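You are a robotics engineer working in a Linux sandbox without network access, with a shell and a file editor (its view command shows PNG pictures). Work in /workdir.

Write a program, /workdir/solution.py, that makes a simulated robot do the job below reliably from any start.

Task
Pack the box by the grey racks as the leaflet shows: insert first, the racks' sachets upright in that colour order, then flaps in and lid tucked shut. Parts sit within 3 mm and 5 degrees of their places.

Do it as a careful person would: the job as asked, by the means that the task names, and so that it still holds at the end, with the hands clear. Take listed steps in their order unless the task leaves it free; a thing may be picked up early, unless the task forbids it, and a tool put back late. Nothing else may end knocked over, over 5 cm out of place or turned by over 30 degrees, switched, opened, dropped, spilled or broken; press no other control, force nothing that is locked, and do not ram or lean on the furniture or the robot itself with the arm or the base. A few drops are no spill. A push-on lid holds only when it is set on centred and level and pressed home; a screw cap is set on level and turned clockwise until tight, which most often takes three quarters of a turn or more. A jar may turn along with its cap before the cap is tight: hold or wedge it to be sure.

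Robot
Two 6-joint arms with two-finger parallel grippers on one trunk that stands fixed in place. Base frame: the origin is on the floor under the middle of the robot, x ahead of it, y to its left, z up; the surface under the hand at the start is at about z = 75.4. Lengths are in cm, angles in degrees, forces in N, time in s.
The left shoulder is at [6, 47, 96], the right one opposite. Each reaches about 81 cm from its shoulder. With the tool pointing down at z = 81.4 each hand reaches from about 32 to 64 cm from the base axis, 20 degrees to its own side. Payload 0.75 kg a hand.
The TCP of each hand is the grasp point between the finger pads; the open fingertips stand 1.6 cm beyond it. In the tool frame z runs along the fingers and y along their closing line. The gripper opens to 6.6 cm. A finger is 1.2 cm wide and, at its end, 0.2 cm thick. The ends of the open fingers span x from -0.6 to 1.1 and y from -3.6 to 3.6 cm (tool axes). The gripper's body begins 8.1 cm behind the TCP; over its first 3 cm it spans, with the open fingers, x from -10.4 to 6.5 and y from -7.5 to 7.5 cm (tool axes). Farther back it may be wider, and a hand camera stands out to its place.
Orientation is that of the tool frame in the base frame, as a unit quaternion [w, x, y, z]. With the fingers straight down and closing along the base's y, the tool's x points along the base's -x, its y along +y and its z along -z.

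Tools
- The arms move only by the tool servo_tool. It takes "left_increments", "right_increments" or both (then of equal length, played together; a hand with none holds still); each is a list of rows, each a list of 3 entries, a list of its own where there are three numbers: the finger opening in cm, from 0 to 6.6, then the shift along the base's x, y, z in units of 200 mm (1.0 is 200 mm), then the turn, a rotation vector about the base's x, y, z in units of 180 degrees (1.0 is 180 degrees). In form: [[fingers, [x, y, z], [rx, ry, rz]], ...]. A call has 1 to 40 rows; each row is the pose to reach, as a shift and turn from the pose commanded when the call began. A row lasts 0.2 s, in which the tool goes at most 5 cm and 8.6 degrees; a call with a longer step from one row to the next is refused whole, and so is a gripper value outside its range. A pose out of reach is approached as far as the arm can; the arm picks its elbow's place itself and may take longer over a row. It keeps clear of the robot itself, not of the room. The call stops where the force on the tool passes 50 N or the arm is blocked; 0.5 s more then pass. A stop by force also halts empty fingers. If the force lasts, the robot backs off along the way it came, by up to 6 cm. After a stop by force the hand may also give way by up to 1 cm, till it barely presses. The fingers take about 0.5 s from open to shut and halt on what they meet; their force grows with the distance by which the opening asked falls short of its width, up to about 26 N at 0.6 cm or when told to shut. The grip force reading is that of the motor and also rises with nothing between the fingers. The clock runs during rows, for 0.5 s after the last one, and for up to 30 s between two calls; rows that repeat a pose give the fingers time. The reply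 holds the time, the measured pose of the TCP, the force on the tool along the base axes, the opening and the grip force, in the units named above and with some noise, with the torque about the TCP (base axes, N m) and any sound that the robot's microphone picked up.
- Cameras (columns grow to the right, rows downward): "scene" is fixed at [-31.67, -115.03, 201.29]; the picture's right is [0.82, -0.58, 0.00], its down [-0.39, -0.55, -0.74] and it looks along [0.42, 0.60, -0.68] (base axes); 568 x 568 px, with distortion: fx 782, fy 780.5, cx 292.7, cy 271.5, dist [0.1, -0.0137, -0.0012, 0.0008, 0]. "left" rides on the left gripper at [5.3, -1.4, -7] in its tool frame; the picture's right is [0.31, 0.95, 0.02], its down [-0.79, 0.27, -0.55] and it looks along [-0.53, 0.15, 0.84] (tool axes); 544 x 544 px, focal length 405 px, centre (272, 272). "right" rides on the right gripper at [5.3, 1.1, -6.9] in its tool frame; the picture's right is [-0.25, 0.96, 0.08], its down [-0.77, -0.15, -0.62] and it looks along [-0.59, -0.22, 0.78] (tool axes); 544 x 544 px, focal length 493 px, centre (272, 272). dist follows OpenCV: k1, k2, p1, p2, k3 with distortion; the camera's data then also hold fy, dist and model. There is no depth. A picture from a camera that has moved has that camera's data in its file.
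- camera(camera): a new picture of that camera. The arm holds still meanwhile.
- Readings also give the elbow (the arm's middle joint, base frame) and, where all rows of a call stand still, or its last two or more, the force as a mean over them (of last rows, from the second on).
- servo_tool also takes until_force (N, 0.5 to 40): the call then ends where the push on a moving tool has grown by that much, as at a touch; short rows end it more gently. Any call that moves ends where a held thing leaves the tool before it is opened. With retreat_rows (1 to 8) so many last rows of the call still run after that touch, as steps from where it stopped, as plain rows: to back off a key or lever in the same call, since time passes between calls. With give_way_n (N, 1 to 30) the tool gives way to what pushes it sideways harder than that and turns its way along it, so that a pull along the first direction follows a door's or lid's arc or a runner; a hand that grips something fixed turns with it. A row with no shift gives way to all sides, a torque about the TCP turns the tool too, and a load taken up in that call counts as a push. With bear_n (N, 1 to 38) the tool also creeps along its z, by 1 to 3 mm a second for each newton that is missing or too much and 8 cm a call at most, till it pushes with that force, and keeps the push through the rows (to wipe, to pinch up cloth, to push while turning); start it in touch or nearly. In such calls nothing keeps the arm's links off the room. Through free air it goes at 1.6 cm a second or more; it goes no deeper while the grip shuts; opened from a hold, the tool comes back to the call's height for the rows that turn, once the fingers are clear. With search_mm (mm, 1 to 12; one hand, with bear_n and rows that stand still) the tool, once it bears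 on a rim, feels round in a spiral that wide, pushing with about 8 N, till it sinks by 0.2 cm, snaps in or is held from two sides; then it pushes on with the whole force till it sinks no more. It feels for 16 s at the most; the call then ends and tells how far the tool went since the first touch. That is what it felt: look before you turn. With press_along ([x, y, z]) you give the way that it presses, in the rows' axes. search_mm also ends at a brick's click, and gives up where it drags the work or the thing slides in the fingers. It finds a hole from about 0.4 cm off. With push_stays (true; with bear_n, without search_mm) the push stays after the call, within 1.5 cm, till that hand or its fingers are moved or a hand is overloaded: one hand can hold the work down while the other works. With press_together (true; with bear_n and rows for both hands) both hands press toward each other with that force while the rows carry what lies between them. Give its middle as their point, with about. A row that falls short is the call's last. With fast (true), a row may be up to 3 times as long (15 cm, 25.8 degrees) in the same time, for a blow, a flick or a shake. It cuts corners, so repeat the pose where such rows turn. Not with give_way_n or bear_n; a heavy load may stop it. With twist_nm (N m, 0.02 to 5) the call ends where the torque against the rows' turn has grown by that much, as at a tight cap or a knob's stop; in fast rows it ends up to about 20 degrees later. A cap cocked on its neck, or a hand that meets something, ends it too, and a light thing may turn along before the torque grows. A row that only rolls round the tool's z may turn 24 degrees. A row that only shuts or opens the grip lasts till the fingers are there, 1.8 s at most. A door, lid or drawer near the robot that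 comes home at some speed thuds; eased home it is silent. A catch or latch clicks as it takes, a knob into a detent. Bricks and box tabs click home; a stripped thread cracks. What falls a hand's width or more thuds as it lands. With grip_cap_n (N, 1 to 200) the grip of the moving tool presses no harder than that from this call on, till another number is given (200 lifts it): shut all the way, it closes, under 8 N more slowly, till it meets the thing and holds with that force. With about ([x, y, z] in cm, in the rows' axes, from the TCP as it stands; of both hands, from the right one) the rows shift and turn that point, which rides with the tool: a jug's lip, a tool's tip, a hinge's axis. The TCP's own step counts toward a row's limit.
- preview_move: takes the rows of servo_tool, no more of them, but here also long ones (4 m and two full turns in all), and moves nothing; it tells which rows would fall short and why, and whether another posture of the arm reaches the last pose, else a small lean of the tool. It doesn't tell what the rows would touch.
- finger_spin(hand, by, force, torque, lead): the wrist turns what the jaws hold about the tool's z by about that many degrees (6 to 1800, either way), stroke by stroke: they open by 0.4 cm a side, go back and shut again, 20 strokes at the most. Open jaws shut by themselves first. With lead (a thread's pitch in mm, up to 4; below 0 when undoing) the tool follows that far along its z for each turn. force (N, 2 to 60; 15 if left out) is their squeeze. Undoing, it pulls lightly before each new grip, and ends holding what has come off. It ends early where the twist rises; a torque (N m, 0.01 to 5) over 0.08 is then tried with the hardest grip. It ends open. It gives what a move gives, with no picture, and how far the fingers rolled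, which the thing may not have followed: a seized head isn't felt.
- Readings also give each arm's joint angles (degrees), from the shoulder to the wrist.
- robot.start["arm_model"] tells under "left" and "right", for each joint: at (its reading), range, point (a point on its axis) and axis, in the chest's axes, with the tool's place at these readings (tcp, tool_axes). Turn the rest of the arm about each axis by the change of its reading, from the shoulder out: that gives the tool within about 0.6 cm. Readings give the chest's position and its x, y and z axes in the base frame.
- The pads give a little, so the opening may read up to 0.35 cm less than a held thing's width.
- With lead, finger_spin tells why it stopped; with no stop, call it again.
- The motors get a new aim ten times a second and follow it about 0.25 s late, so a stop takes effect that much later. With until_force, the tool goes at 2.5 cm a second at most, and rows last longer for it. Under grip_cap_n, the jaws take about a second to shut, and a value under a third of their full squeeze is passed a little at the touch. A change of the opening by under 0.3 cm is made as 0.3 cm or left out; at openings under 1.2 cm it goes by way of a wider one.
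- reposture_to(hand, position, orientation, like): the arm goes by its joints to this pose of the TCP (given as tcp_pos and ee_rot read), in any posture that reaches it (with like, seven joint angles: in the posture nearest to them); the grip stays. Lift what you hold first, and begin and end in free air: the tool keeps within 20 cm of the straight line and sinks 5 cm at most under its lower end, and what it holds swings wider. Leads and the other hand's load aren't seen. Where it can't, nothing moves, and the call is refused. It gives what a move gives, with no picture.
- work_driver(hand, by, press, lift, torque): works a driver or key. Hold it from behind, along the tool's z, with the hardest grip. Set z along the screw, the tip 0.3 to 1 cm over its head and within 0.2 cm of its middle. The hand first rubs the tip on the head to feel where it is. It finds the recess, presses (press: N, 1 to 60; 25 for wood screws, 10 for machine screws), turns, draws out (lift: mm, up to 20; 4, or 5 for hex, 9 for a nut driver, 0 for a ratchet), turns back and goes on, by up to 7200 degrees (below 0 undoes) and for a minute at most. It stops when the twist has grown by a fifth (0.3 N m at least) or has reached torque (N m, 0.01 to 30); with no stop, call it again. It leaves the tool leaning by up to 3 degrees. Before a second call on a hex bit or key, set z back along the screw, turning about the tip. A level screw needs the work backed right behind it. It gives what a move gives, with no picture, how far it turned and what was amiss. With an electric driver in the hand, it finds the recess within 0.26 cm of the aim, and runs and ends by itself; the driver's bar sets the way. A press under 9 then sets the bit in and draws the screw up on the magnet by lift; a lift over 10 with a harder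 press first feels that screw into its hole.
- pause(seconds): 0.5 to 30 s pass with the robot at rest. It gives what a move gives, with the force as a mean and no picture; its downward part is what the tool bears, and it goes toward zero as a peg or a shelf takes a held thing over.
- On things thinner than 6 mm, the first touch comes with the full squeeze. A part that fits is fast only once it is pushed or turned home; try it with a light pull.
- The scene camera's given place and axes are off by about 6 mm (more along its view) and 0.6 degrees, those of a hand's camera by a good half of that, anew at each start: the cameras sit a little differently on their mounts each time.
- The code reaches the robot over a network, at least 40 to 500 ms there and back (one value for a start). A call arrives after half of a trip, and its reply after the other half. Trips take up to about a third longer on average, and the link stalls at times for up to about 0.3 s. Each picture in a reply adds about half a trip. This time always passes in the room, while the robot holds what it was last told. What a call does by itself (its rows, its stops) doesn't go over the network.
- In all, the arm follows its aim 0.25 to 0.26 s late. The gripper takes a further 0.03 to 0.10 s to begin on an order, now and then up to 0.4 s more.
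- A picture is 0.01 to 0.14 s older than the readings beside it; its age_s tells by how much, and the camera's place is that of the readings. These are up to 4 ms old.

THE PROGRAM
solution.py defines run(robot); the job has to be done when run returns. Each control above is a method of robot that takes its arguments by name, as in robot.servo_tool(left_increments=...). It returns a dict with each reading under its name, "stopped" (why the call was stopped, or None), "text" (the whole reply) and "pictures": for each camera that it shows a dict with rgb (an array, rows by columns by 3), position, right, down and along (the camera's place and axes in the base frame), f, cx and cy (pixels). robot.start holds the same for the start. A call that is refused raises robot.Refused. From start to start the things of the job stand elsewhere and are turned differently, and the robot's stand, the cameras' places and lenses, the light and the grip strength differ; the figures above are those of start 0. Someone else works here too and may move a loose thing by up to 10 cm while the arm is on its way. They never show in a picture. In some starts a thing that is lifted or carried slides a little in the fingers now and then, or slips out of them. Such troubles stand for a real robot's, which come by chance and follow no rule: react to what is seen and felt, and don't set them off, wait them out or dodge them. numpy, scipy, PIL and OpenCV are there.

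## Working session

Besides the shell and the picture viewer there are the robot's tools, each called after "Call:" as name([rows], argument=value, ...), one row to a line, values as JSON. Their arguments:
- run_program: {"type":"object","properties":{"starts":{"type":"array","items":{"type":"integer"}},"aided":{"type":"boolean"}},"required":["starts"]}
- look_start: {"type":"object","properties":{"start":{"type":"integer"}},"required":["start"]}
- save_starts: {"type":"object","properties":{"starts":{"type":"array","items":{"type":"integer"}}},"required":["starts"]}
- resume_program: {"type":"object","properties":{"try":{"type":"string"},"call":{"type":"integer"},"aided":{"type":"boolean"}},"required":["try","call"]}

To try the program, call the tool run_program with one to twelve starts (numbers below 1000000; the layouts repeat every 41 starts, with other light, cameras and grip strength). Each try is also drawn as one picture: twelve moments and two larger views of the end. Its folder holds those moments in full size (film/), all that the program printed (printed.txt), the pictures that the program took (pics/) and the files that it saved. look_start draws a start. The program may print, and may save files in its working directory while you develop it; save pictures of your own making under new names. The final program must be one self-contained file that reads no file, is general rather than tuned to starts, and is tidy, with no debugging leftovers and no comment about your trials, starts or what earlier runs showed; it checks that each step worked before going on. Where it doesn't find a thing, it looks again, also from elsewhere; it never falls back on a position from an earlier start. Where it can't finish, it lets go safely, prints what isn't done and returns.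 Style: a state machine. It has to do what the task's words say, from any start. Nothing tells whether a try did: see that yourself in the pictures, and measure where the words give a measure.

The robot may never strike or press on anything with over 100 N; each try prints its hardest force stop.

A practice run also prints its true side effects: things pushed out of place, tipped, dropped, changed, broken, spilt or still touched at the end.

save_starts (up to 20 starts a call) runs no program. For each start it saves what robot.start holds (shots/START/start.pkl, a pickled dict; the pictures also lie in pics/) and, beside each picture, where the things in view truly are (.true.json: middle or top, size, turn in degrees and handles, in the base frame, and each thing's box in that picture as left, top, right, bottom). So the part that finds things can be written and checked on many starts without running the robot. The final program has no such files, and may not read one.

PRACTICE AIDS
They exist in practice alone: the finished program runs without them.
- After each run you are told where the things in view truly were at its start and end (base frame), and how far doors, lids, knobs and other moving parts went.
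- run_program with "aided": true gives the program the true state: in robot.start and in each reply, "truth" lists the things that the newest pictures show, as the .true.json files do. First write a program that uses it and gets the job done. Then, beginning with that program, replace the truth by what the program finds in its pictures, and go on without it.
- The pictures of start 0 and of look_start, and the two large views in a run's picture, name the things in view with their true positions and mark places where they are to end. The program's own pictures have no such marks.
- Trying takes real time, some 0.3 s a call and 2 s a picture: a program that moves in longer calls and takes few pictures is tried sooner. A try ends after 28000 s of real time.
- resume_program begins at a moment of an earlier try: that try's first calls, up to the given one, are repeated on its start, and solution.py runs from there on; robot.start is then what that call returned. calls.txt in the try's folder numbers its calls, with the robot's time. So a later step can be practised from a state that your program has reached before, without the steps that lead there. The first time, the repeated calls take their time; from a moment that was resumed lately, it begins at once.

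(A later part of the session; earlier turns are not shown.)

```bash
cd /workdir && sed -n 1,380p src/70_job.py
```

```text
# ---------------------------------------------------------------- the job

GRIP_CAP = 9
SACHET_BITE, SACHET_HOVER, SACHET_CARRY = 1.35, 8.6, 10.3
SACHET_LEAN, RELEASE_OPENING = 2.4, 0.9
SACHET_STEPS = {"racked": "take_sachet", "held": "aim_sachet", "set": "check_sachet", "lost": "seek_sachet"}
TRIES = {"next": 99, "place": 99, "check": 12, "aim": 12, "recover": 10}    # by the first word of a state, else six
LID_ANGLES = np.r_[0:50, 50:152:2]


class Job:
    """The state machine. Each state is a method that gives the name of the next one."""

    def __init__(self, robot):
        self.rig = Rig(robot)
        self.world, self.scene = self.rig.world, Scene(self.rig)
        self.sachet = self.hand = self.grip = self.pitch = self.taken_at = self.left_at = self.slide = None
        self.trim = dict.fromkeys(HANDS, 0.03)    # each hand's aim along the slots, learnt from where its sachets land
        self.extra_lean = 0.0    # sets how high on the finger the tuck flap's edge is caught, learnt from try to try
        self.visits = Counter()    # of each state since the last part was packed

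    def insert_top(self):
        T = self.world.thing("insert")
        return pose((0, 0, wrap(yaw_of(T) + 25, 180) - 25), T[:3, 3] + (0, 0, RIB_TOP * self.world.scale))

    def seat(self, sachet):
        """The pose in which a sachet is to end."""
        insert = self.scene.insert_in_box
        return self.scene.in_box(shift(0.4 * insert[0, 3], insert[1, 3]) @ box_seat(sachet.slot) @ rot_z(yaw_of(insert)))

    def packed(self):
        return [sachet for sachet in self.scene.sachets if sachet.status == "packed"]

    def held(self):
        return self.world.hand(self.hand) @ self.grip

    def take_up(self, hand, T, outline):
        self.hand, self.taken_at = hand, self.world.hand(hand)
        self.grip = inv(self.taken_at) @ T
        self.scene.loads[hand] = placed(self.grip, outline)

    def let_go(self, opening):
        self.left_at = self.held()
        self.rig.grip(self.hand, opening)
        self.grip, self.scene.loads[self.hand] = None, np.zeros((0, 4))

    def free_hands(self):
        return HANDS if self.grip is None else (OTHER[self.hand],)

    def sight_box(self, picture):
        before, shape = self.scene.box, self.scene.spot("box", picture, 12)
        if not shape:
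            raise Trouble("the box can't be seen")
        by, turn = gap(before, self.scene.box)
        if norm(by) > 2 or norm(turn) > 10:
            raise Trouble("the box has moved")
        return shape

    def survey(self):
        scene = self.scene = Scene(self.rig)
        self.world.forget()
        self.rig.go_both({hand: [shift(27, SIDE[hand] * 21, 106) @ pointing(0, -8)] for hand in HANDS},
                         opening=6.6, grip_cap_n=GRIP_CAP)
        left = scene.find_rack("left", (39, 21))
        right = scene.find_rack("right", left - (0, 43, 0))
        order = scene.read_leaflet()
        first = scene.find("box", HANDS[::-1], (left + right) / 2 + (7, 0, 0))
        for hand in (first, OTHER[first]):
            scene.locate("box", hand, 26, -SIDE[hand] * 10, -8)
            scene.locate("box", hand, 27, -SIDE[hand] * 65, 22)
            scene.park(hand)
        scene.find("insert", ["left"], left + (14, 0, 0))
        sachets = scene.find_sachets("left") + scene.find_sachets("right")
        for sachet, colour in zip(sachets, name_colours([sachet.hue for sachet in sachets], 2)):
            sachet.colour = colour
        if not all(same_colour(sachet.hue, HUES[sachet.colour]) for sachet in sachets):
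            raise Trouble("the racks don't show two sachets of each colour")
        scene.sachets = sorted(sachets, key=lambda sachet: order.index(sachet.colour))
        for slot, sachet in enumerate(scene.sachets):
            sachet.slot = slot
        note(order, [s.colour[0] + s.hand[0] for s in scene.sachets])  #D
        return "place_box"

    def stages(self):
        """The moves that are still to be made: that of the insert, and those of the sachets."""
        scene = self.scene
        insert = [("left", self.insert_top(), shift(z=RIB_TOP))] * ("insert" in scene.known)
        sachets = [(sachet.hand, scene.top_of(sachet), scaled(box_seat(sachet.slot), self.world.scale))
                   for sachet in scene.sachets if sachet.status != "packed"]
        return [moves for moves in (insert, sachets) if moves]

    def place_box(self):
        """See whether there is a better place for the box. The more slides have been tried, the more it has to gain."""
        scene, planner = self.scene, Planner(self.scene)
        gain = (1 if "insert" in scene.known else planner.SLIDE_COST) * 5 ** max(self.visits["slide_box"] - 1, 0)
        self.slide = planner.place_for(scene.box, self.stages(), self.free_hands(), gain)
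        return "slide_box" if self.slide else "next_step"

    def slide_box(self):
        """Slide the box to where both hands reach it for the next stage of the work."""
        scene, planner, (hand, route) = self.scene, Planner(self.scene), self.slide
        note('  plan', hand, route[-1][:2, 3], float(yaw_of(route[-1])))  #D

        def grip(box, above=0.0):
            return planner.box_grip(box, hand, above)

        before = scene.box
        scene.park(OTHER[hand])
        if norm(gap(before, scene.locate("box", hand))[0]) > 1:
            raise Trouble("the box has moved")
        scene.travel(hand, grip(scene.box, 6), opening=6.6)
        self.sight_box(scene.look(hand))
        self.rig.move(hand, grip(scene.box, 4), opening=3)
        self.rig.settle(hand, grip(scene.box), (0.5, 0.35, 0.3))
        self.rig.grip(hand, 0, grip_cap_n=GRIP_CAP)
        self.rig.move(hand, *[moved(grip(T), (0, 0, 0.3)) for T in [scene.box] + route], speed=6)
        self.rig.move(hand, grip(route[-1]), speed=4)
        self.rig.grip(hand, 3)
        self.rig.move(hand, grip(route[-1], 6))
        self.world.put("box", route[-1], 1)
        if norm(gap(route[-1], scene.locate("box", hand))[0]) > 2:
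            raise Trouble("the box didn't come along")
        scene.park(hand)
        return "next_step"

    def next_step(self):
        scene = self.scene
        if scene.insert_in_box is None:
            return "set_insert" if self.grip is not None else "take_insert" if "insert" in scene.known else "check_insert"
        self.sachet = next((sachet for sachet in scene.sachets if sachet.status != "packed"), None)
        if self.sachet:
            return SACHET_STEPS[self.sachet.status]
        return "check_lid" if scene.stage == "lowered" else "check_flaps"

    def take_insert(self):
        """Grip the insert across its five middle ribs, no deeper than lets the fingers open between them."""
        scene, world, scale = self.scene, self.world, self.world.scale
        before = world.thing("insert")
        if norm(gap(before, scene.locate("insert", "left", 24, yaw_of(self.insert_top())))[0]) > 2:
            return "place_box"
        pitch, _ = Planner(scene).pitch_for("left", self.insert_top(), scene.in_box(shift(z=RIB_TOP)), scene.box)
        span = (4 * RIB_PITCH + 0.55) * scale
        bite = RIB_TOP - RIB_FLANK + finger_depth(0.52, pitch)
        scene.travel("left", tips_at(self.insert_top() @ shift(-2.5), 0, pitch, -2.5), opening=span + 0.35)
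        if not world.measure("insert", scene.look("left"), INSERT, 0.65, (12, 8, 5, 3, 2)):
            raise Trouble("the insert isn't under the hand")
        top = self.insert_top() @ shift(0.25)
        self.rig.move("left", *[tips_at(top, 0, pitch, depth) for depth in (-3.7, -2.2)], speed=4.5, rest=0)
        self.rig.settle("left", tips_at(top, 0, pitch, -0.9), (0.25, 0.12, 0.3))
        self.rig.settle("left", tips_at(top, 0, pitch, bite), (0.3, 0.25, 0.12))
        width = self.rig.grip("left", 0, grip_cap_n=GRIP_CAP)
        note('  width', float(width), float(span), 'pitch', pitch)  #D
        if abs(width - span) > 0.4:
            self.rig.grip("left", min(width + 0.3, 6.6))
            raise Trouble("the fingers missed the insert's ribs")
        self.take_up("left", self.insert_top() @ shift(z=-RIB_TOP * scale),
                     balls_at(lattice(np.linspace(-5, 5, 4), np.linspace(-6.8, 6.8, 5), 0)))
        scene.known.discard("insert")
        self.rig.lift("left", 10.5, speed=8)
        return "set_insert"

    def watch(self, hand, T, tool, headings=(82, 70, 58, 46, 35), pitches=(32, 22)):
        """Turn a hand's camera on the pose T from the box's side, clear of the other hand at the pose tool."""
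        avoid = [block(shift(*ball[:3]), (0, 0, -8), (0, 0, 3), ball[3] + 1) for ball in placed(tool, BODY_BALLS)]
        views = [(distance, yaw_of(self.scene.box) - SIDE[hand] * heading, pitch)
                 for heading in headings for pitch in pitches for distance in (26, 30)]
        self.scene.face(hand, T[:3, 3], views, avoid)

    def set_insert(self):
        scene, world = self.scene, self.world

        def holding(height, back=0.0):
            return scene.in_box(shift(back, 0, height)) @ inv(self.grip)

        self.watch("right", scene.in_box(shift(z=7.5)), holding(7.5))
        self.sight_box(scene.look("right"))
        scene.travel("left", holding(11))
        for height in (9.4, 7.7):
            self.rig.settle("left", holding(height), (0.3, 0.3, 0.4))
            for hand, doubt in (("left", spread(0.2, 0.15, 0.2, 1, 3, 1)), ("right", spread(0.15, 0.05, 0.15, 0.5, 1, 0.5))):
                picture = scene.look(hand)
                fit = fit_shape(picture, INSERT, world.view(picture, self.held()), doubt, (6, 4, 3, 2, 1.5))
                note('  held', hand, float(fit.support), fit.change); mark(picture, fit.pose, INSERT)  #D
                rest = picture.without(apply(fit.pose, INSERT.points))
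                if hand == "left":
                    scene.spot("box", rest)
                else:
                    self.sight_box(rest)
                if fit.support > 0.6:
                    self.grip = inv(world.hand("left")) @ world.unview(picture, fit.pose)
                elif hand == "left" and self.rig.arms[hand].squeezes:
                    return "return_insert"
                elif hand == "left":
                    raise Trouble("the insert isn't in the hand")
            compare(self, 'insert', self.held() @ shift(z=1.35))  #D
        self.rig.move("left", holding(8.8, 0.04), speed=6, rest=0)
        self.rig.settle("left", holding(7.2, 0.04), (0.1, 0.08, 0.3))
        self.rig.move("left", holding(5.7, 0.04), holding(4), holding(2.2), speed=4.5, rest=0)
        miss, _ = gap(holding(2.2), world.hand("left"))
        if norm(miss) > 0.9 or norm(self.rig.settle("left", holding(0.6), (0.13, 0.3, 0.3))) > 0.9:
            self.rig.lift("left", 9, speed=6)
            return "return_insert"
        self.drop_insert()
        return "check_insert"

    def drop_insert(self):
        """Let the insert go, working the fingers until it no longer hangs on them by its ribs."""
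        arm = self.rig.arms["left"]
        self.let_go(arm.width + 0.3)
        self.rig.lift("left", 1.2, speed=4.5, rest=0)
        for _ in range(5):
            if self.rig.grip("left", 6.6) > 6.45:
                break
            note('  WEDGED')  #D
            self.rig.grip("left", arm.width - 0.4)
        self.rig.lift("left", 8)

    def return_insert(self):
        """Set an insert that has turned in the fingers back on the table, to take it anew."""
        self.scene.park("right")
        self.scene.travel("left", moved(self.taken_at, (0, 0, 8)), speed=10)
        self.rig.go("left", moved(self.taken_at, (0, 0, 0.4)), speed=4)
        self.drop_insert()
        return "seek_insert"

    def check_insert(self):
        scene, world = self.scene, self.world
        scene.stage = "open"
        scene.face("left", scene.in_box(shift(z=4))[:3, 3],
                   [(distance, yaw_of(scene.box), pitch) for pitch in (-15, -8, 0, 8, 16) for distance in (24, 21, 19)])
        picture = scene.look("left")
        world.loosen("box", 0.2)
        self.sight_box(picture)
        floor = world.view(picture, scene.in_box(shift(z=BOX_FLOOR)))
        fit = fit_shape(picture, RIBS, floor, spread(0.15, 0.15, 0.1, 0.5, 0.5, 1), (4, 3, 2, 1.2))
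        note('  insert in box', float(fit.support), fit.change); mark(picture, fit.pose, RIBS)  #D
        compare(self, 'insert', world.unview(picture, fit.pose) @ shift(z=1.35))  #D
        if fit.support < 0.6:
            return "seek_insert"
        scene.insert_in_box = nudged(np.eye(4), fit.change * [1, 1, 0, 0, 0, 1])
        self.visits.clear()
        return "place_box"

    def seek_insert(self):
        """Look for a lost insert all along the way that it was carried."""
        self.scene.stage = "empty"
        part = (0.3, 0.8, -0.2)[(self.visits["seek_insert"] - 1) % 3]
        self.scene.find("insert", ["left"], self.taken_at[:3, 3] + part * gap(self.taken_at, self.left_at)[0])
        return "place_box"

    def sight_sachet(self, sachet, views, spans, least):
        """Look at a sachet in its rack until it is about where it was expected. Later tries allow for more glare."""
        scene, hand = self.scene, sachet.hand
        for _ in range(3):
            top = scene.top_of(sachet)
            scene.face(hand, top[:3, 3] - (0, 0, 1), [(d, yaw_of(top) + heading, p) for d, heading, p in views])
            picture = scene.look(hand)
            expected = self.world.view(picture, top)
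            T, quality = search_sachet(picture, sachet.hue, expected, spans)
            note('  sight', float(quality), difference(expected, T)); mark(picture, T)  #D
            if quality < least / min(self.visits["take_sachet"], 2.5):
                break
            sachet.sighting = Sighting(hand, picture.joints, T)
            if (np.abs(difference(expected, T)[:2]) < 0.7 * np.array(spans[:2]) + 0.1).all():
                return
        scene.find_in_rack(sachet)
        raise Trouble(f"the {sachet.colour} sachet isn't where it was")

    def take_sachet(self):
        scene, world, sachet, hand = self.scene, self.world, self.sachet, self.sachet.hand
        self.pitch, _ = Planner(scene).pitch_for(hand, scene.top_of(sachet), self.seat(sachet), scene.box)
        if norm(gap(world.hand(OTHER[hand]), scene.box)[0][:2]) < 14:
            scene.park(OTHER[hand])
        slants = [(d, SIDE[hand] * heading, 8) for heading in (-55, -40, 55) for d in (22, 26)]
        self.sight_sachet(sachet, slants, (2.4, 1.5, 0, 0, 0, 8), 0.3)
        edgewise = [(d, -SIDE[hand] * 15, pitch) for d in (17, 21, 25) for pitch in (5, 15)]
        self.sight_sachet(sachet, edgewise, (0, 0.9, 0, 0, 0, 4), 0.15)
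        top = scene.top_of(sachet)
        scene.travel(hand, tips_at(top, 0, self.pitch, -2.5), opening=1.7)
        self.rig.move(hand, tips_at(top, 0, self.pitch, -0.6), speed=5, rest=0)
        self.pinch_sachet(hand, top)
        return self.draw_out(hand, top)

    def pinch_sachet(self, hand, top):
        """Pinch a sachet below its thin seal, going deeper if the fingers find no thickness."""
        for bite in (SACHET_BITE, SACHET_BITE + 0.5):
            self.rig.settle(hand, tips_at(top, 0, self.pitch, bite), (0.4, 0.25, 0.15))
            width = self.rig.grip(hand, 0, grip_cap_n=GRIP_CAP)
            note('  pitch', self.pitch, 'width', float(width))  #D
            if self.rig.arms[hand].squeezes and width < 0.7:
                return
            if self.rig.grip(hand, width + RELEASE_OPENING) < width + 0.4:
                self.rig.grip(hand, 2.5)
        raise Trouble(f"the fingers missed the {self.sachet.colour} sachet")

    def draw_out(self, hand, top):
        self.sachet.status = "held"
        self.take_up(hand, top, balls_at(lattice(np.linspace(-4.7, 4.7, 5), 0, [0, -3, -6]), 0.2))
        self.grip[1, 3] = 0
        self.rig.lift(hand, 3, speed=5, rest=0)
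        self.rig.lift(hand, self.seat(self.sachet)[2, 3] + SACHET_CARRY - self.held()[2, 3], speed=12, rest=0)
        return "aim_sachet"

    def box_in(self, picture):
        """The box's pose as this one picture shows it."""
        shape, doubt = self.sight_box(picture), spread(0.1, 0.1, 0.08, 0.25, 0.25, 0.3)
        return fit_shape(picture, shape, self.world.view(picture, self.scene.box), doubt, (3, 2, 1.2)).pose

    def sight_held(self, cov):
        """See with the other hand where the sachet hangs over the box, given the doubt about that. Gives the fit."""
        scene, world, hue, picture = self.scene, self.world, self.sachet.hue, self.rig.look(OTHER[self.hand])
        T, quality = search_sachet(picture, hue, world.view(picture, self.held()), (2, 0, 1.2, 0, 12, 0))
        if quality < 0.15:
            raise Trouble(f"the {self.sachet.colour} sachet can't be seen in the hand")
        before = scene.box
        over_box = inv(before) @ self.held()
        expected = self.box_in(scene.past_other_hand(picture).without(apply(T, SACHET_BODY))) @ scaled(over_box, 1 / world.scale)
        slip = difference(expected, T) * [1, 0, 1, 0, 1, 0]
        cov = cov + spread(*difference(before, scene.box)) + spread(*slip) * (norm(slip / [1, 1, 1, 9, 9, 9]) > 0.8)
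        fit = fit_sachet(picture, hue, expected, cov + spread(0.03, 0.03, 0.03, 0.2, 0.2, 0.2), T)
        note('  held', float(quality), float(fit.support), fit.change); mark(picture, fit.pose, SACHET)  #D
        self.grip = inv(world.hand(self.hand)) @ scene.box @ nudged(over_box, fit.change)
        hang(self)  #D
        return fit

    def lean(self):
        """A sachet is set down leaning on the rib away from the others, as it would else topple farther."""
        return -SACHET_LEAN if self.sachet.slot == 9 else SACHET_LEAN

    def holding(self, height):
        """The tool pose that holds the sachet this far above its seat. It passes the rim midway between the walls."""
        tall = SACHET_HEIGHT * self.world.scale
        foot = self.seat(self.sachet) @ shift(self.trim[self.hand] * (height < 4), 0, height - tall) @ rot_x(self.lean())
        return self.rig.arms[self.hand].within_reach(foot @ shift(z=tall) @ inv(self.grip), foot[:3, 3], 0.45)

    def aim_sachet(self):
        """Measure the sachet over its slot from two sides, and anew if it hung far from where it was thought."""
        hand, other, before = self.hand, OTHER[self.hand], self.grip
        middle = self.seat(self.sachet) @ shift(z=SACHET_HOVER - 5.5)
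        self.watch(other, middle, self.holding(SACHET_HOVER), (48, 55, 40, 62), (27, 35))
        picture = self.scene.look(other)
        self.sight_box(picture.without(apply(self.world.view(picture, self.held()), SACHET_BODY)))
        self.scene.travel(hand, self.holding(SACHET_CARRY), speed=12)
        self.rig.settle(hand, self.holding(SACHET_HOVER), (0.6, 0.6, 0.5))
        about_pinch = np.eye(6)
        about_pinch[1, 3] = -np.radians(SACHET_BITE)
        first = self.sight_held(about_pinch @ spread(0.4, 0.2, 0.3, 5, 3, 5) @ about_pinch.T)
        self.watch(other, middle, self.holding(SACHET_HOVER))
        second = self.sight_held(first.cov)
        sure = min(first.support, second.support) > 0.65 and norm(second.change[3:]) < 3
        if (sure and norm(gap(before, self.grip)[0]) < 0.8) or self.visits["aim_sachet"] % 3 == 0:
            return "set_sachet"
        return "aim_sachet"

    def set_sachet(self):
        """Lower the sachet into its slot as far as the fingers have room."""
        hand = self.hand
        for height in (SACHET_HOVER - 1.1, 4.6):
            self.rig.move(hand, self.holding(height), speed=4.5, rest=0)
        self.rig.settle(hand, self.holding(3.1), (0.25, 0.12, 0.3))
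        hang(self)  #D
        side = 1 if self.sachet.slot < 5 else -1
        overlap = self.rim_overlap(self.holding(0), side)
        lift = 0.05 + min(2 * overlap, 0.25)
        goal = moved(self.holding(lift), -side * np.clip(overlap - 0.125, 0, 0.3) * self.scene.box[:3, 1])
        if overlap: note('  overlap', float(overlap))  #D
        miss = self.rig.settle(hand, goal, (0.09, 0.15, 0.22), hop=1.5 - lift)
        trace(self, 'low')  #D
        if norm(miss) > 0.7:
            self.rig.lift(hand, SACHET_HOVER, speed=6)
            return "aim_sachet"
        return "release_sachet"

    def rim_overlap(self, tool, side):
        """How far an opened finger would stand beyond the rim of the box's side wall, with the tool at this pose."""
        _, ys, zs = apply(inv(self.scene.box) @ tool, (FINGER_BACK + (0, 0.25, 0)) * (1, side, 1)).T / self.world.scale
        return max(np.interp(BOX_Z, zs, side * ys) - (BOX_Y - 0.12), 0)
```

```bash
cd /workdir && sed -n 380,740p src/70_job.py
```

```text
    def release_sachet(self):
        """Let go, then shut the fingers just above the seat: they take the sachet again if it hasn't sunk in."""
        hand, grip = self.hand, self.grip
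        self.let_go(RELEASE_OPENING)
        self.sachet.status = "set"
        lowest = apply(self.world.hand(hand), FINGERTIPS + lattice([-0.85, 0.85], 0, 0))[:, 2].min()
        self.rig.lift(hand, self.seat(self.sachet)[2, 3] + 1.3 - lowest, speed=6, rest=0)
        self.rig.grip(hand, 0)
        trace(self, 'test')  #D
        if self.rig.arms[hand].squeezes:
            return self.draw_out(hand, self.world.hand(hand) @ grip)
        self.rig.lift(hand, 4, opening=1.8, rest=0)
        return "check_sachet"

    def look_into_box(self, headings, pitches):
        """A close picture of the sachets' tops, and the box's pose in it."""
        scene = self.scene
        views = [(distance, yaw_of(scene.box) - SIDE[self.hand] * heading, pitch)
                 for heading in headings for pitch in pitches for distance in (18, 21)]
        scene.face(self.hand, self.seat(self.sachet)[:3, 3], views)
        picture = scene.look(self.hand)
        return picture, self.box_in(picture)

    def sight_ribs(self, picture, box):
        """Follow the insert, which has a little play in the box."""
        scene = self.scene
        bodies = [apply(box @ box_seat(slot), SACHET_BODY) for slot in range(self.sachet.slot + 1)]
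        fit = fit_shape(picture.without(*bodies), RIBS, box @ scene.insert_in_box @ shift(z=BOX_FLOOR),
                        spread(0.08, 0.12, 0.02, 0.1, 0.1, 0.5), (4, 3, 2, 1.2))
        note('  ribs', float(fit.support), fit.count, fit.change)  #D
        if fit.support > 0.7:
            scene.insert_in_box = nudged(scene.insert_in_box, fit.change * [1, 1, 0, 0, 0, 1])

    def check_sachet(self):
        """Measure from above and from the side where the sachet's top edge has come to rest."""
        scene, sachet = self.scene, self.sachet
        self.world.loosen("box", 0.25 if sachet.slot in (0, 9) else 0.1)
        picture, box = self.look_into_box([0], range(-15, 50, 10))
        self.sight_ribs(picture, box)
        seat = scaled(inv(scene.box) @ self.seat(sachet), 1 / self.world.scale)
        across, edge = top_edge(picture, sachet.hue, box @ seat)
        mark(picture, box @ seat @ shift(y=across), _TOP)  #D
        views = [self.look_into_box((90, 72, 55), range(0, 45, 10))]
        picture = scene.look(OTHER[self.hand])
        with suppress(Trouble):
            views.append((picture, self.box_in(picture)))
        views = [(picture, sachet.hue, box @ seat @ shift(y=across)) for picture, box in views]
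        border = max(search_sachet(*view, (0, 0, 0.2, 0, 0, 0))[1] for view in views)
        shifts = [side_edges(*view) for view in views]
        note('  ENDS', (shifts + [None])[:2], 'B', np.array([search_sachet(*view, (0, 0, 0.2, 0, 0, 0))[1] for view in views]))  #D
        seen = [(x, weight) for x, weight in zip([0] + shifts, (0.3, 1, 3)) if x is not None]
        sachet.offset = np.average([x for x, _ in seen], weights=[weight for _, weight in seen]), across
        top_note(self, sachet, edge, border)  #D
        beside, faint = across < -0.72, border < 0.17
        unclear = faint or edge < 0.15 or across > 0.45    # that far over, it may be its neighbour's edge
        if edge + border < 0.15 or (beside and edge < 0.15) or (unclear and sachet.status == "lost"):
            return "seek_sachet"
        along = sachet.offset[0]
        if not beside:
            self.trim[self.hand] = np.clip(self.trim[self.hand] - 0.35 * np.clip(along, -0.25, 0.25), -0.2, 0.25)
        finger_room = not sachet.slot or RIB_PITCH + scene.sachets[sachet.slot - 1].offset[1] - across > 0.68
        off_centre = abs(along) > 0.16 + 0.03 * sachet.retaken
        if beside or (faint and not sachet.retaken) or (off_centre and finger_room and sachet.retaken < 3):
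            return "retake_sachet"
        sachet.status = "packed"
        self.visits.clear()
        return "place_box"

    def retake_sachet(self):
        """Take a sachet that stands wrongly in the box by its top edge."""
        scene, sachet, hand = self.scene, self.sachet, self.hand
        sachet.status, sachet.retaken = "lost", sachet.retaken + 1    # until the fingers find it
        top = self.seat(sachet) @ shift(*sachet.offset)
        self.pitch, _ = Planner(scene).pitch_for(hand, top, top, scene.box)
        scene.travel(hand, tips_at(top, 0, self.pitch, -5), opening=RELEASE_OPENING)
        self.rig.move(hand, tips_at(top, 0, self.pitch, -2.6), speed=5)
        self.rig.settle(hand, tips_at(top, 0, self.pitch, -1.0), (0.3, 0.12, 0.3))
        self.pinch_sachet(hand, top)
        return self.draw_out(hand, top)

    def seek_sachet(self):
        """A lost sachet that isn't back in its rack may have dropped into its slot."""
        if not self.scene.find_in_rack(self.sachet):
            return "check_sachet"
        self.sachet.status = "racked"
        return "take_sachet"

    def push(self, hand, *poses, speed=2.5, touching=True, **how):
        """Move in touch with the box, going on where the robot takes a card that springs away for a lost load."""
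        for _ in range(4):
            if not self.rig.go(hand, *poses, speed=speed, touching=touching, **how):
                tell(self, hand)  #D
                return
            here = self.world.hand(hand)
            poses = poses[np.argmin([norm(gap(here, T)[0]) for T in poses]):]
        raise Trouble(f"the {hand} hand can't get on")

    def flap_is_in(self, picture, side):
        """Whether a flap's outline shows inside the box. Less proof is asked once it has been folded again and again."""
        box = self.world.view(picture, self.scene.box)
        support = max(edge_support(picture, Shape(flap_parts(side, angle)[0], step=0.2), box) for angle in range(25, 55, 3))
        note('  flaps', side, float(support))  #D
        return support > 0.71 - 0.1 * max(self.visits["fold_flaps"] - 3, 0)

    def check_flaps(self):
        scene = self.scene
        scene.park("right")
        scene.locate("box", "left", 26, yaw_of(scene.box), 0)
        sachets(self)  #D
        if scene.stage == "open":
            return "fold_flaps"
        picture = scene.look("left")
        doubtful = [side for side in SIDE.values() if not self.flap_is_in(picture, side)]
        if doubtful:
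            scene.park("left")
            scene.locate("box", "right", 29, yaw_of(scene.box), 0)
            picture = scene.look("right")
            scene.park("right")
        return "lower_lid" if all(self.flap_is_in(picture, side) for side in doubtful) else "fold_flaps"

    def fold_flaps(self):
        """Fold one flap after the other, while the other hand keeps the box from sliding away."""
        scene, closing = self.scene, Closing(self.scene.box, self.world.scale)
        for hand, z in (("left", 5.9), ("right", 7.3)):
            self.rig.grip(hand, 0)
            scene.travel(hand, closing.flap(hand, 10.3, 11), closing.flap(hand, 10.1, z))
        scene.stage = "folded"
        self.push("left", closing.flap("left", 7.9, 5.9), touching=False)
        for hand in ("right", "left"):
            self.push(hand, *closing.flap_sweep(hand))
        for hand in HANDS:
            self.push(hand, closing.flap(hand, 5.7, 9), closing.flap(hand, 9, 13), speed=6)
        return "check_flaps"

    def lower_lid(self):
        """Draw the lid forward while both flaps are held in, then crease its hinge."""
        scene, closing = self.scene, Closing(self.scene.box, self.world.scale)
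        behind = max(scene.angles["lid"], LID_OPEN) + 12
        scene.travel("left", moved(closing.hook(behind, y=12), (0, 0, 3)), opening=6.6)
        self.rig.grip("right", 0)
        scene.travel("right", closing.flap("right", 7.5, 11))
        self.push("right", *closing.flap_sweep("right")[1:])
        scene.stage, scene.angles["lid"] = "lowered", 70
        self.push("left", *map(closing.hook, (behind, 127, 100)), closing.hook(82, 6.5), closing.drawing(6.6, 27, 8.6), speed=6)
        for opening, lean, z in ((6.6, 27, 6.7), (5.8, 33, 6.7), (5, 36, 6.7), (4, 35, 6.6), (4, 35, 6.1)):
            self.push("left", closing.drawing(opening, lean, z), opening=opening)
        self.push("right", closing.flap("right", 5.7, 7.5), closing.flap("right", 10, 8.5), closing.over_lid(11, 16),
                  closing.over_lid(4.5, 16), closing.over_lid(4.5, 12.3), speed=6)
        self.push("left", closing.drawing(4, 35, 7.3), closing.drawing(4, 35, 8, 10), speed=4)
        self.push("left", closing.drawing(4, 5, 14, 17), speed=16)
        self.push("right", closing.over_lid(4.5, 7.7), speed=4)
        self.push("right", closing.over_lid(4.5, 14), speed=6)
        scene.angles["lid"] = 30
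        return "check_lid"

    def sight_lid(self, heading, pitch):
        """For each of LID_ANGLES, how well one view bears out the lid, and a tuck flap that sticks out from it."""
        scene = self.scene
        views = [(distance, yaw_of(scene.box) + heading - less, pitch) for less in (0, 15, 30) for distance in (26, 23, 30)]
        scene.face("right", scene.in_box(shift(-1, 0, 7))[:3, 3], views)
        picture = scene.look("right")
        self.world.loosen("box", 0.4)
        self.sight_box(picture)
        box = self.world.view(picture, scene.box)
        return [(edge_support(picture, Shape(lid_parts(angle, TUCK_OPEN)[0][:3]), box),
                 max(edge_support(picture, Shape(lid_parts(angle, bend)[0][3:]), box) for bend in range(31, 44, 3)))
                for angle in LID_ANGLES]

    def check_lid(self):
        """Measure the lid's angle. The rim of an open box looks much like a shut lid, so a wide angle counts for more."""
        scene = self.scene
        scene.park("left")
        support, out = np.mean([self.sight_lid(30, 15), self.sight_lid(75, 30)], axis=0).T
        best = np.argmax(support + 0.5 * np.maximum(out, 0.55) + 0.12 * (LID_ANGLES > 50))
        note('  lid', LID_ANGLES[best], float(support[best]), 'out', float(out[best])); truly(self); sachets(self)  #D
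        if support[best] < 0.47:
            raise Trouble("the lid can't be made out")
        lid = scene.angles["lid"] = LID_ANGLES[best]
        if lid <= 12 and out[best] <= 0.62:
            return "press_lid" if lid > 1 or not self.visits["press_lid"] else "finish"
        if lid < 15 and self.visits["raise_lid"] <= self.visits["tuck_lid"]:
            return "raise_lid"
        return "lower_lid" if lid > 50 else "tuck_lid"

    def raise_lid(self):
        """Raise a lid that lies too low for its tuck flap to be bent in."""
        under, lid = Closing(self.scene.box, self.world.scale).under_flap, self.scene.angles["lid"]
        self.scene.travel("right", under(lid, 2.5, 7), opening=6.6)
        self.rig.settle("right", under(lid, 2.5), (0.6, 0.8, 0.3))
        self.push("right", *map(under, np.linspace(lid, 56, 7)))
        self.push("right", under(40, 1.5), under(30, 4), under(30, 4, 5), speed=5)
        self.scene.angles["lid"] = 30
        return "check_lid"

    def finger_ends(self, box):
        """Where the right hand's near and far fingers end, in the nominal lengths and the axes of this box."""
        ends = lattice(0.76, self.rig.arms["right"].width * np.array([0.5, -0.5]), 1.6)
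        return apply(inv(box) @ self.world.hand("right"), ends) / self.world.scale

    def sight_held_lid(self, last):
        """The box's pose, not far from the last one, and the angle of its lid, which lies against the right fingers."""
        scene, world, picture = self.scene, self.world, self.scene.look("right")
        (near, far), fits = self.finger_ends(scene.box), []
        for x in np.arange(-2, 1.6, 0.25):
            radius, _, height = far - LID_HINGE - (x, 0, 0)
            lid = shift(x) @ lid_pose(np.degrees(np.arctan2(height, -radius)))
            beyond, _, below = -apply(inv(lid), near) - (LID_LENGTH, 0, 0)
            shape = lid_shape(np.clip(np.degrees(np.arctan2(below, beyond)), TUCK_OPEN, 110))
            expected = world.view(picture, scene.in_box(lid))
            fits.append(fit_shape(picture, shape, expected, spread(0.3, 0.5, 0.15, 1, 1, 2), (12, 8, 5, 3, 2)))
        hinge = world.view(picture, last @ shift(*LID_HINGE * world.scale))
        fit = max(fits, key=lambda fit: fit.support - 0.1 * abs(fit.change[0]) - 0.12 * abs(difference(hinge, fit.pose)[0]))
        lid = world.unview(picture, fit.pose)
        box = pose((0, 0, yaw_of(lid)), lid[:3, 3]) @ shift(*-LID_HINGE * world.scale)
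        note('  UNDER', np.array([f.support for f in fits]), float(fit.support), difference(scene.box, box)[[0, 2, 5]], 'near', self.finger_ends(box)[0], 'angle', float(turn_of(inv(box) @ lid)[1]), 'W', self.rig.arms["right"].width); mark(picture, fit.pose, lid_shape(100)); truly(self)  #D
        return box, turn_of(inv(box) @ lid)[1]

    def tuck_lid(self):
        """With a backstop behind the box, bend the tuck flap by its edge, then lead it in by its face."""
        scene, world, closing = self.scene, self.world, Closing(self.scene.box, self.world.scale)
        yaw = Planner(scene).backstop_yaw(scene.box)
        wide = TUCK_OPENING + 1
        scene.travel("right", closing.astride(-7, 15, 6, wide, aside=4), opening=wide)
        self.rig.grip("left", 0)
        scene.travel("left", closing.backstop(yaw, 2, 6, 5))
        self.rig.move("left", closing.backstop(yaw, 1.8, 0, 1.5), speed=8)
        self.rig.settle("left", closing.backstop(yaw, 1.6), (0.6, 0.4, 0.25))
        self.push("left", closing.backstop(yaw, -0.7))
        self.push("right", *[closing.astride(-8.9, z, 6, wide) for z in (11, 8.4)], speed=5, touching=False)
        box, angle = self.lead_in(self.bend_flap(*self.sight_held_lid(scene.box @ shift(-0.5))))
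        astride, opening = Closing(box, world.scale).astride, self.rig.arms["right"].opening
        if angle < 11.5:
            self.push("right", astride(-5.4, 6.9, 2, opening), astride(-5.6, 6.8, -4, opening))
        else:
            opening = self.rig.grip("right", 6.6)
        self.push("right", *[astride(x, z, 10, opening) for x, z in ((-5.6, 9.5), (-8.3, 10.5), (-8.3, 15))], speed=4)
        self.push("left", closing.backstop(yaw, 1.5), closing.backstop(yaw, 2, 10, 5), speed=6)
        return "check_lid"

    def bend_flap(self, box, angle):
        """Catch the tuck flap's edge from below with the near finger and bend the flap down. Gives the box's pose."""
        astride, backstop = Closing(box, self.world.scale).astride, self.world.hand("left")
        edge = LID_HINGE[2] + np.sin(np.radians([angle, angle - 42])) @ (LID_LENGTH, TUCK_LENGTH)
        z = np.clip(edge - 0.35, 7, 7.8)
        lean = min(12.5 * (8.55 - z), 15) + self.extra_lean
        self.rig.grip("right", TUCK_OPENING)
        self.rig.settle("right", astride(-6.8, z, lean), (0.4, 0.25, 0.2))
        tell(self, 'right')  #D
        self.push("right", astride(-6.1, z, lean), astride(-5.6, 7.65, 13), astride(-5, 7.6, 13), touching=False)
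        self.push("left", backstop)
        self.push("right", astride(TUCK_AIM + 0.15, 7.6, 13), astride(TUCK_AIM, 7.4, 7), touching=False)
        return box

    def lead_in(self, box):
        """Steer the bent flap between wall and sachets; the grip makes the fine steps. Gives the last sighting."""
        arm, aim, (box, angle) = self.rig.arms["right"], TUCK_AIM, self.sight_held_lid(box)
        self.extra_lean = np.clip(self.extra_lean + 0.2 * np.clip(15 - angle, -10, 10), -3.5, 3.5)
        for _ in range(15):
            astride, (x, _, z) = Closing(box, self.world.scale).astride, self.finger_ends(box)[0]
            crease = apply(lid_pose(angle), [-LID_LENGTH, 0, 0])[0]
            miss, lowered_from = x - np.clip(x, aim, max(aim, crease - 0.2)), 90
            opening = arm.opening + np.copysign(max(1.4 * abs(miss), 0.31), miss) * (abs(miss) > 0.115)
            jammed = (angle > 22.5 and arm.grip_force > 5) or opening > 6.4
            if angle < 8.4 or jammed or difference(self.scene.box, box)[0] < -2:
                break
            if opening < TUCK_OPENING - 0.75:
                self.push("right", *[astride(aim + 0.1, 7.7, 13)] * bool(miss < -0.3), astride(aim, 7.4, 7),
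                          touching=False, opening=TUCK_OPENING)
            elif opening != arm.opening:
                self.rig.grip("right", opening)
            else:
                lowered_from, lower = angle, 7.35 if z > 7.6 else 7 if z > 7.25 else 6.7
                lean = 6 - 3 * max(arm.width - TUCK_OPENING - 0.3, 0)
                self.push("right", astride(aim - 0.05 + 0.15 * (angle > 18), lower, lean, arm.width), touching=False)
            box, angle = self.sight_held_lid(box)
            if lowered_from - 0.5 < angle < 11.5:    # the flap's edge stands on the rim
                aim = min(aim + 0.06, TUCK_AIM + 0.15)
        return box, angle

    def press_lid(self):
        closing = Closing(self.scene.box, self.world.scale)
        self.scene.travel("right", closing.astride(-4.1, 11, 0, 2), opening=2)
        self.push("right", closing.astride(-4.1, 8.5, 0, 2), closing.astride(-4.1, 5.8, 0, 2))
        self.push("right", closing.astride(-4.1, 11, 0, 2), speed=6)
        return "check_lid"

    def finish(self):
        for hand in HANDS:
            self.scene.park(hand)
        print("The box is packed and shut.")
        return "done"

    def raise_hands(self):
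        for hand, arm in self.rig.arms.items():
            if hand in self.free_hands() and arm.squeezes:
                self.rig.grip(hand, min(arm.width + 1.5, 6.6))
            here = self.world.hand(hand)
            self.rig.go(hand, moved(here, (0, 0, max(self.world.table + 16 - here[2, 3], 0))), speed=6)

    def recover(self):
        """Get the hands clear, and find out what they still hold and where the box stands."""
        scene = self.scene
        if not scene.sachets:
            return "survey"
        if self.grip is not None and not self.rig.arms[self.hand].squeezes:
            self.let_go(self.rig.arms[self.hand].width)
            if self.sachet:
                self.sachet.status = "lost"
        self.raise_hands()
        hand = max(self.free_hands(), key=lambda hand: SIDE[hand] * scene.box[1, 3])
        scene.park(OTHER[hand])
        self.world.loosen("box", 0.3)
        if self.visits["recover"] % 4 == 0:
            self.world.doubt_all()
        scene.locate("box", hand)
        scene.park(hand)
        return "place_box" if scene.stage in ("empty", "open") else "next_step"

    def put_back(self):
        if self.grip is not None:
            self.scene.park(OTHER[self.hand])
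            self.scene.travel(self.hand, moved(self.taken_at, (0, 0, 8)), speed=10)
            self.rig.go(self.hand, moved(self.taken_at, (0, 0, 0.3)), speed=4)
            self.let_go(min(self.rig.arms[self.hand].width + 0.7, 6.6))

    def give_up(self):
        scene = self.scene
        for step in (self.put_back, self.raise_hands):
            try:
                step()
            except (Trouble, self.rig.robot.Refused) as trouble:
                print(f"{step.__name__}: {trouble}")
        undone = ["the insert isn't in the box"] * (scene.insert_in_box is None)
        undone += [f"{10 - len(self.packed())} of 10 sachets aren't packed"] * (len(self.packed()) < 10)
        print("Not done:", "; ".join(undone + ["the lid isn't tucked shut"]) + ".")
        return "done"

    def run(self, state="survey"):
        while state != "done":
            snapshot(self, state)  #D
            self.visits[state] += 1
            self.scene.farther = 2 * (self.visits["recover"] % 3)
            if self.visits[state] > TRIES.get(state.split("_")[0], 6):
                state = "give_up"
            try:
                state = getattr(self, state)()
            except (Trouble, self.rig.robot.Refused) as trouble:
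                print(f"{state}: {trouble}")
                note('TROUBLE', trouble)  #D
                state = "recover"
        snapshot(self, state)  #D


def run(robot):
    Job(robot).run()
```

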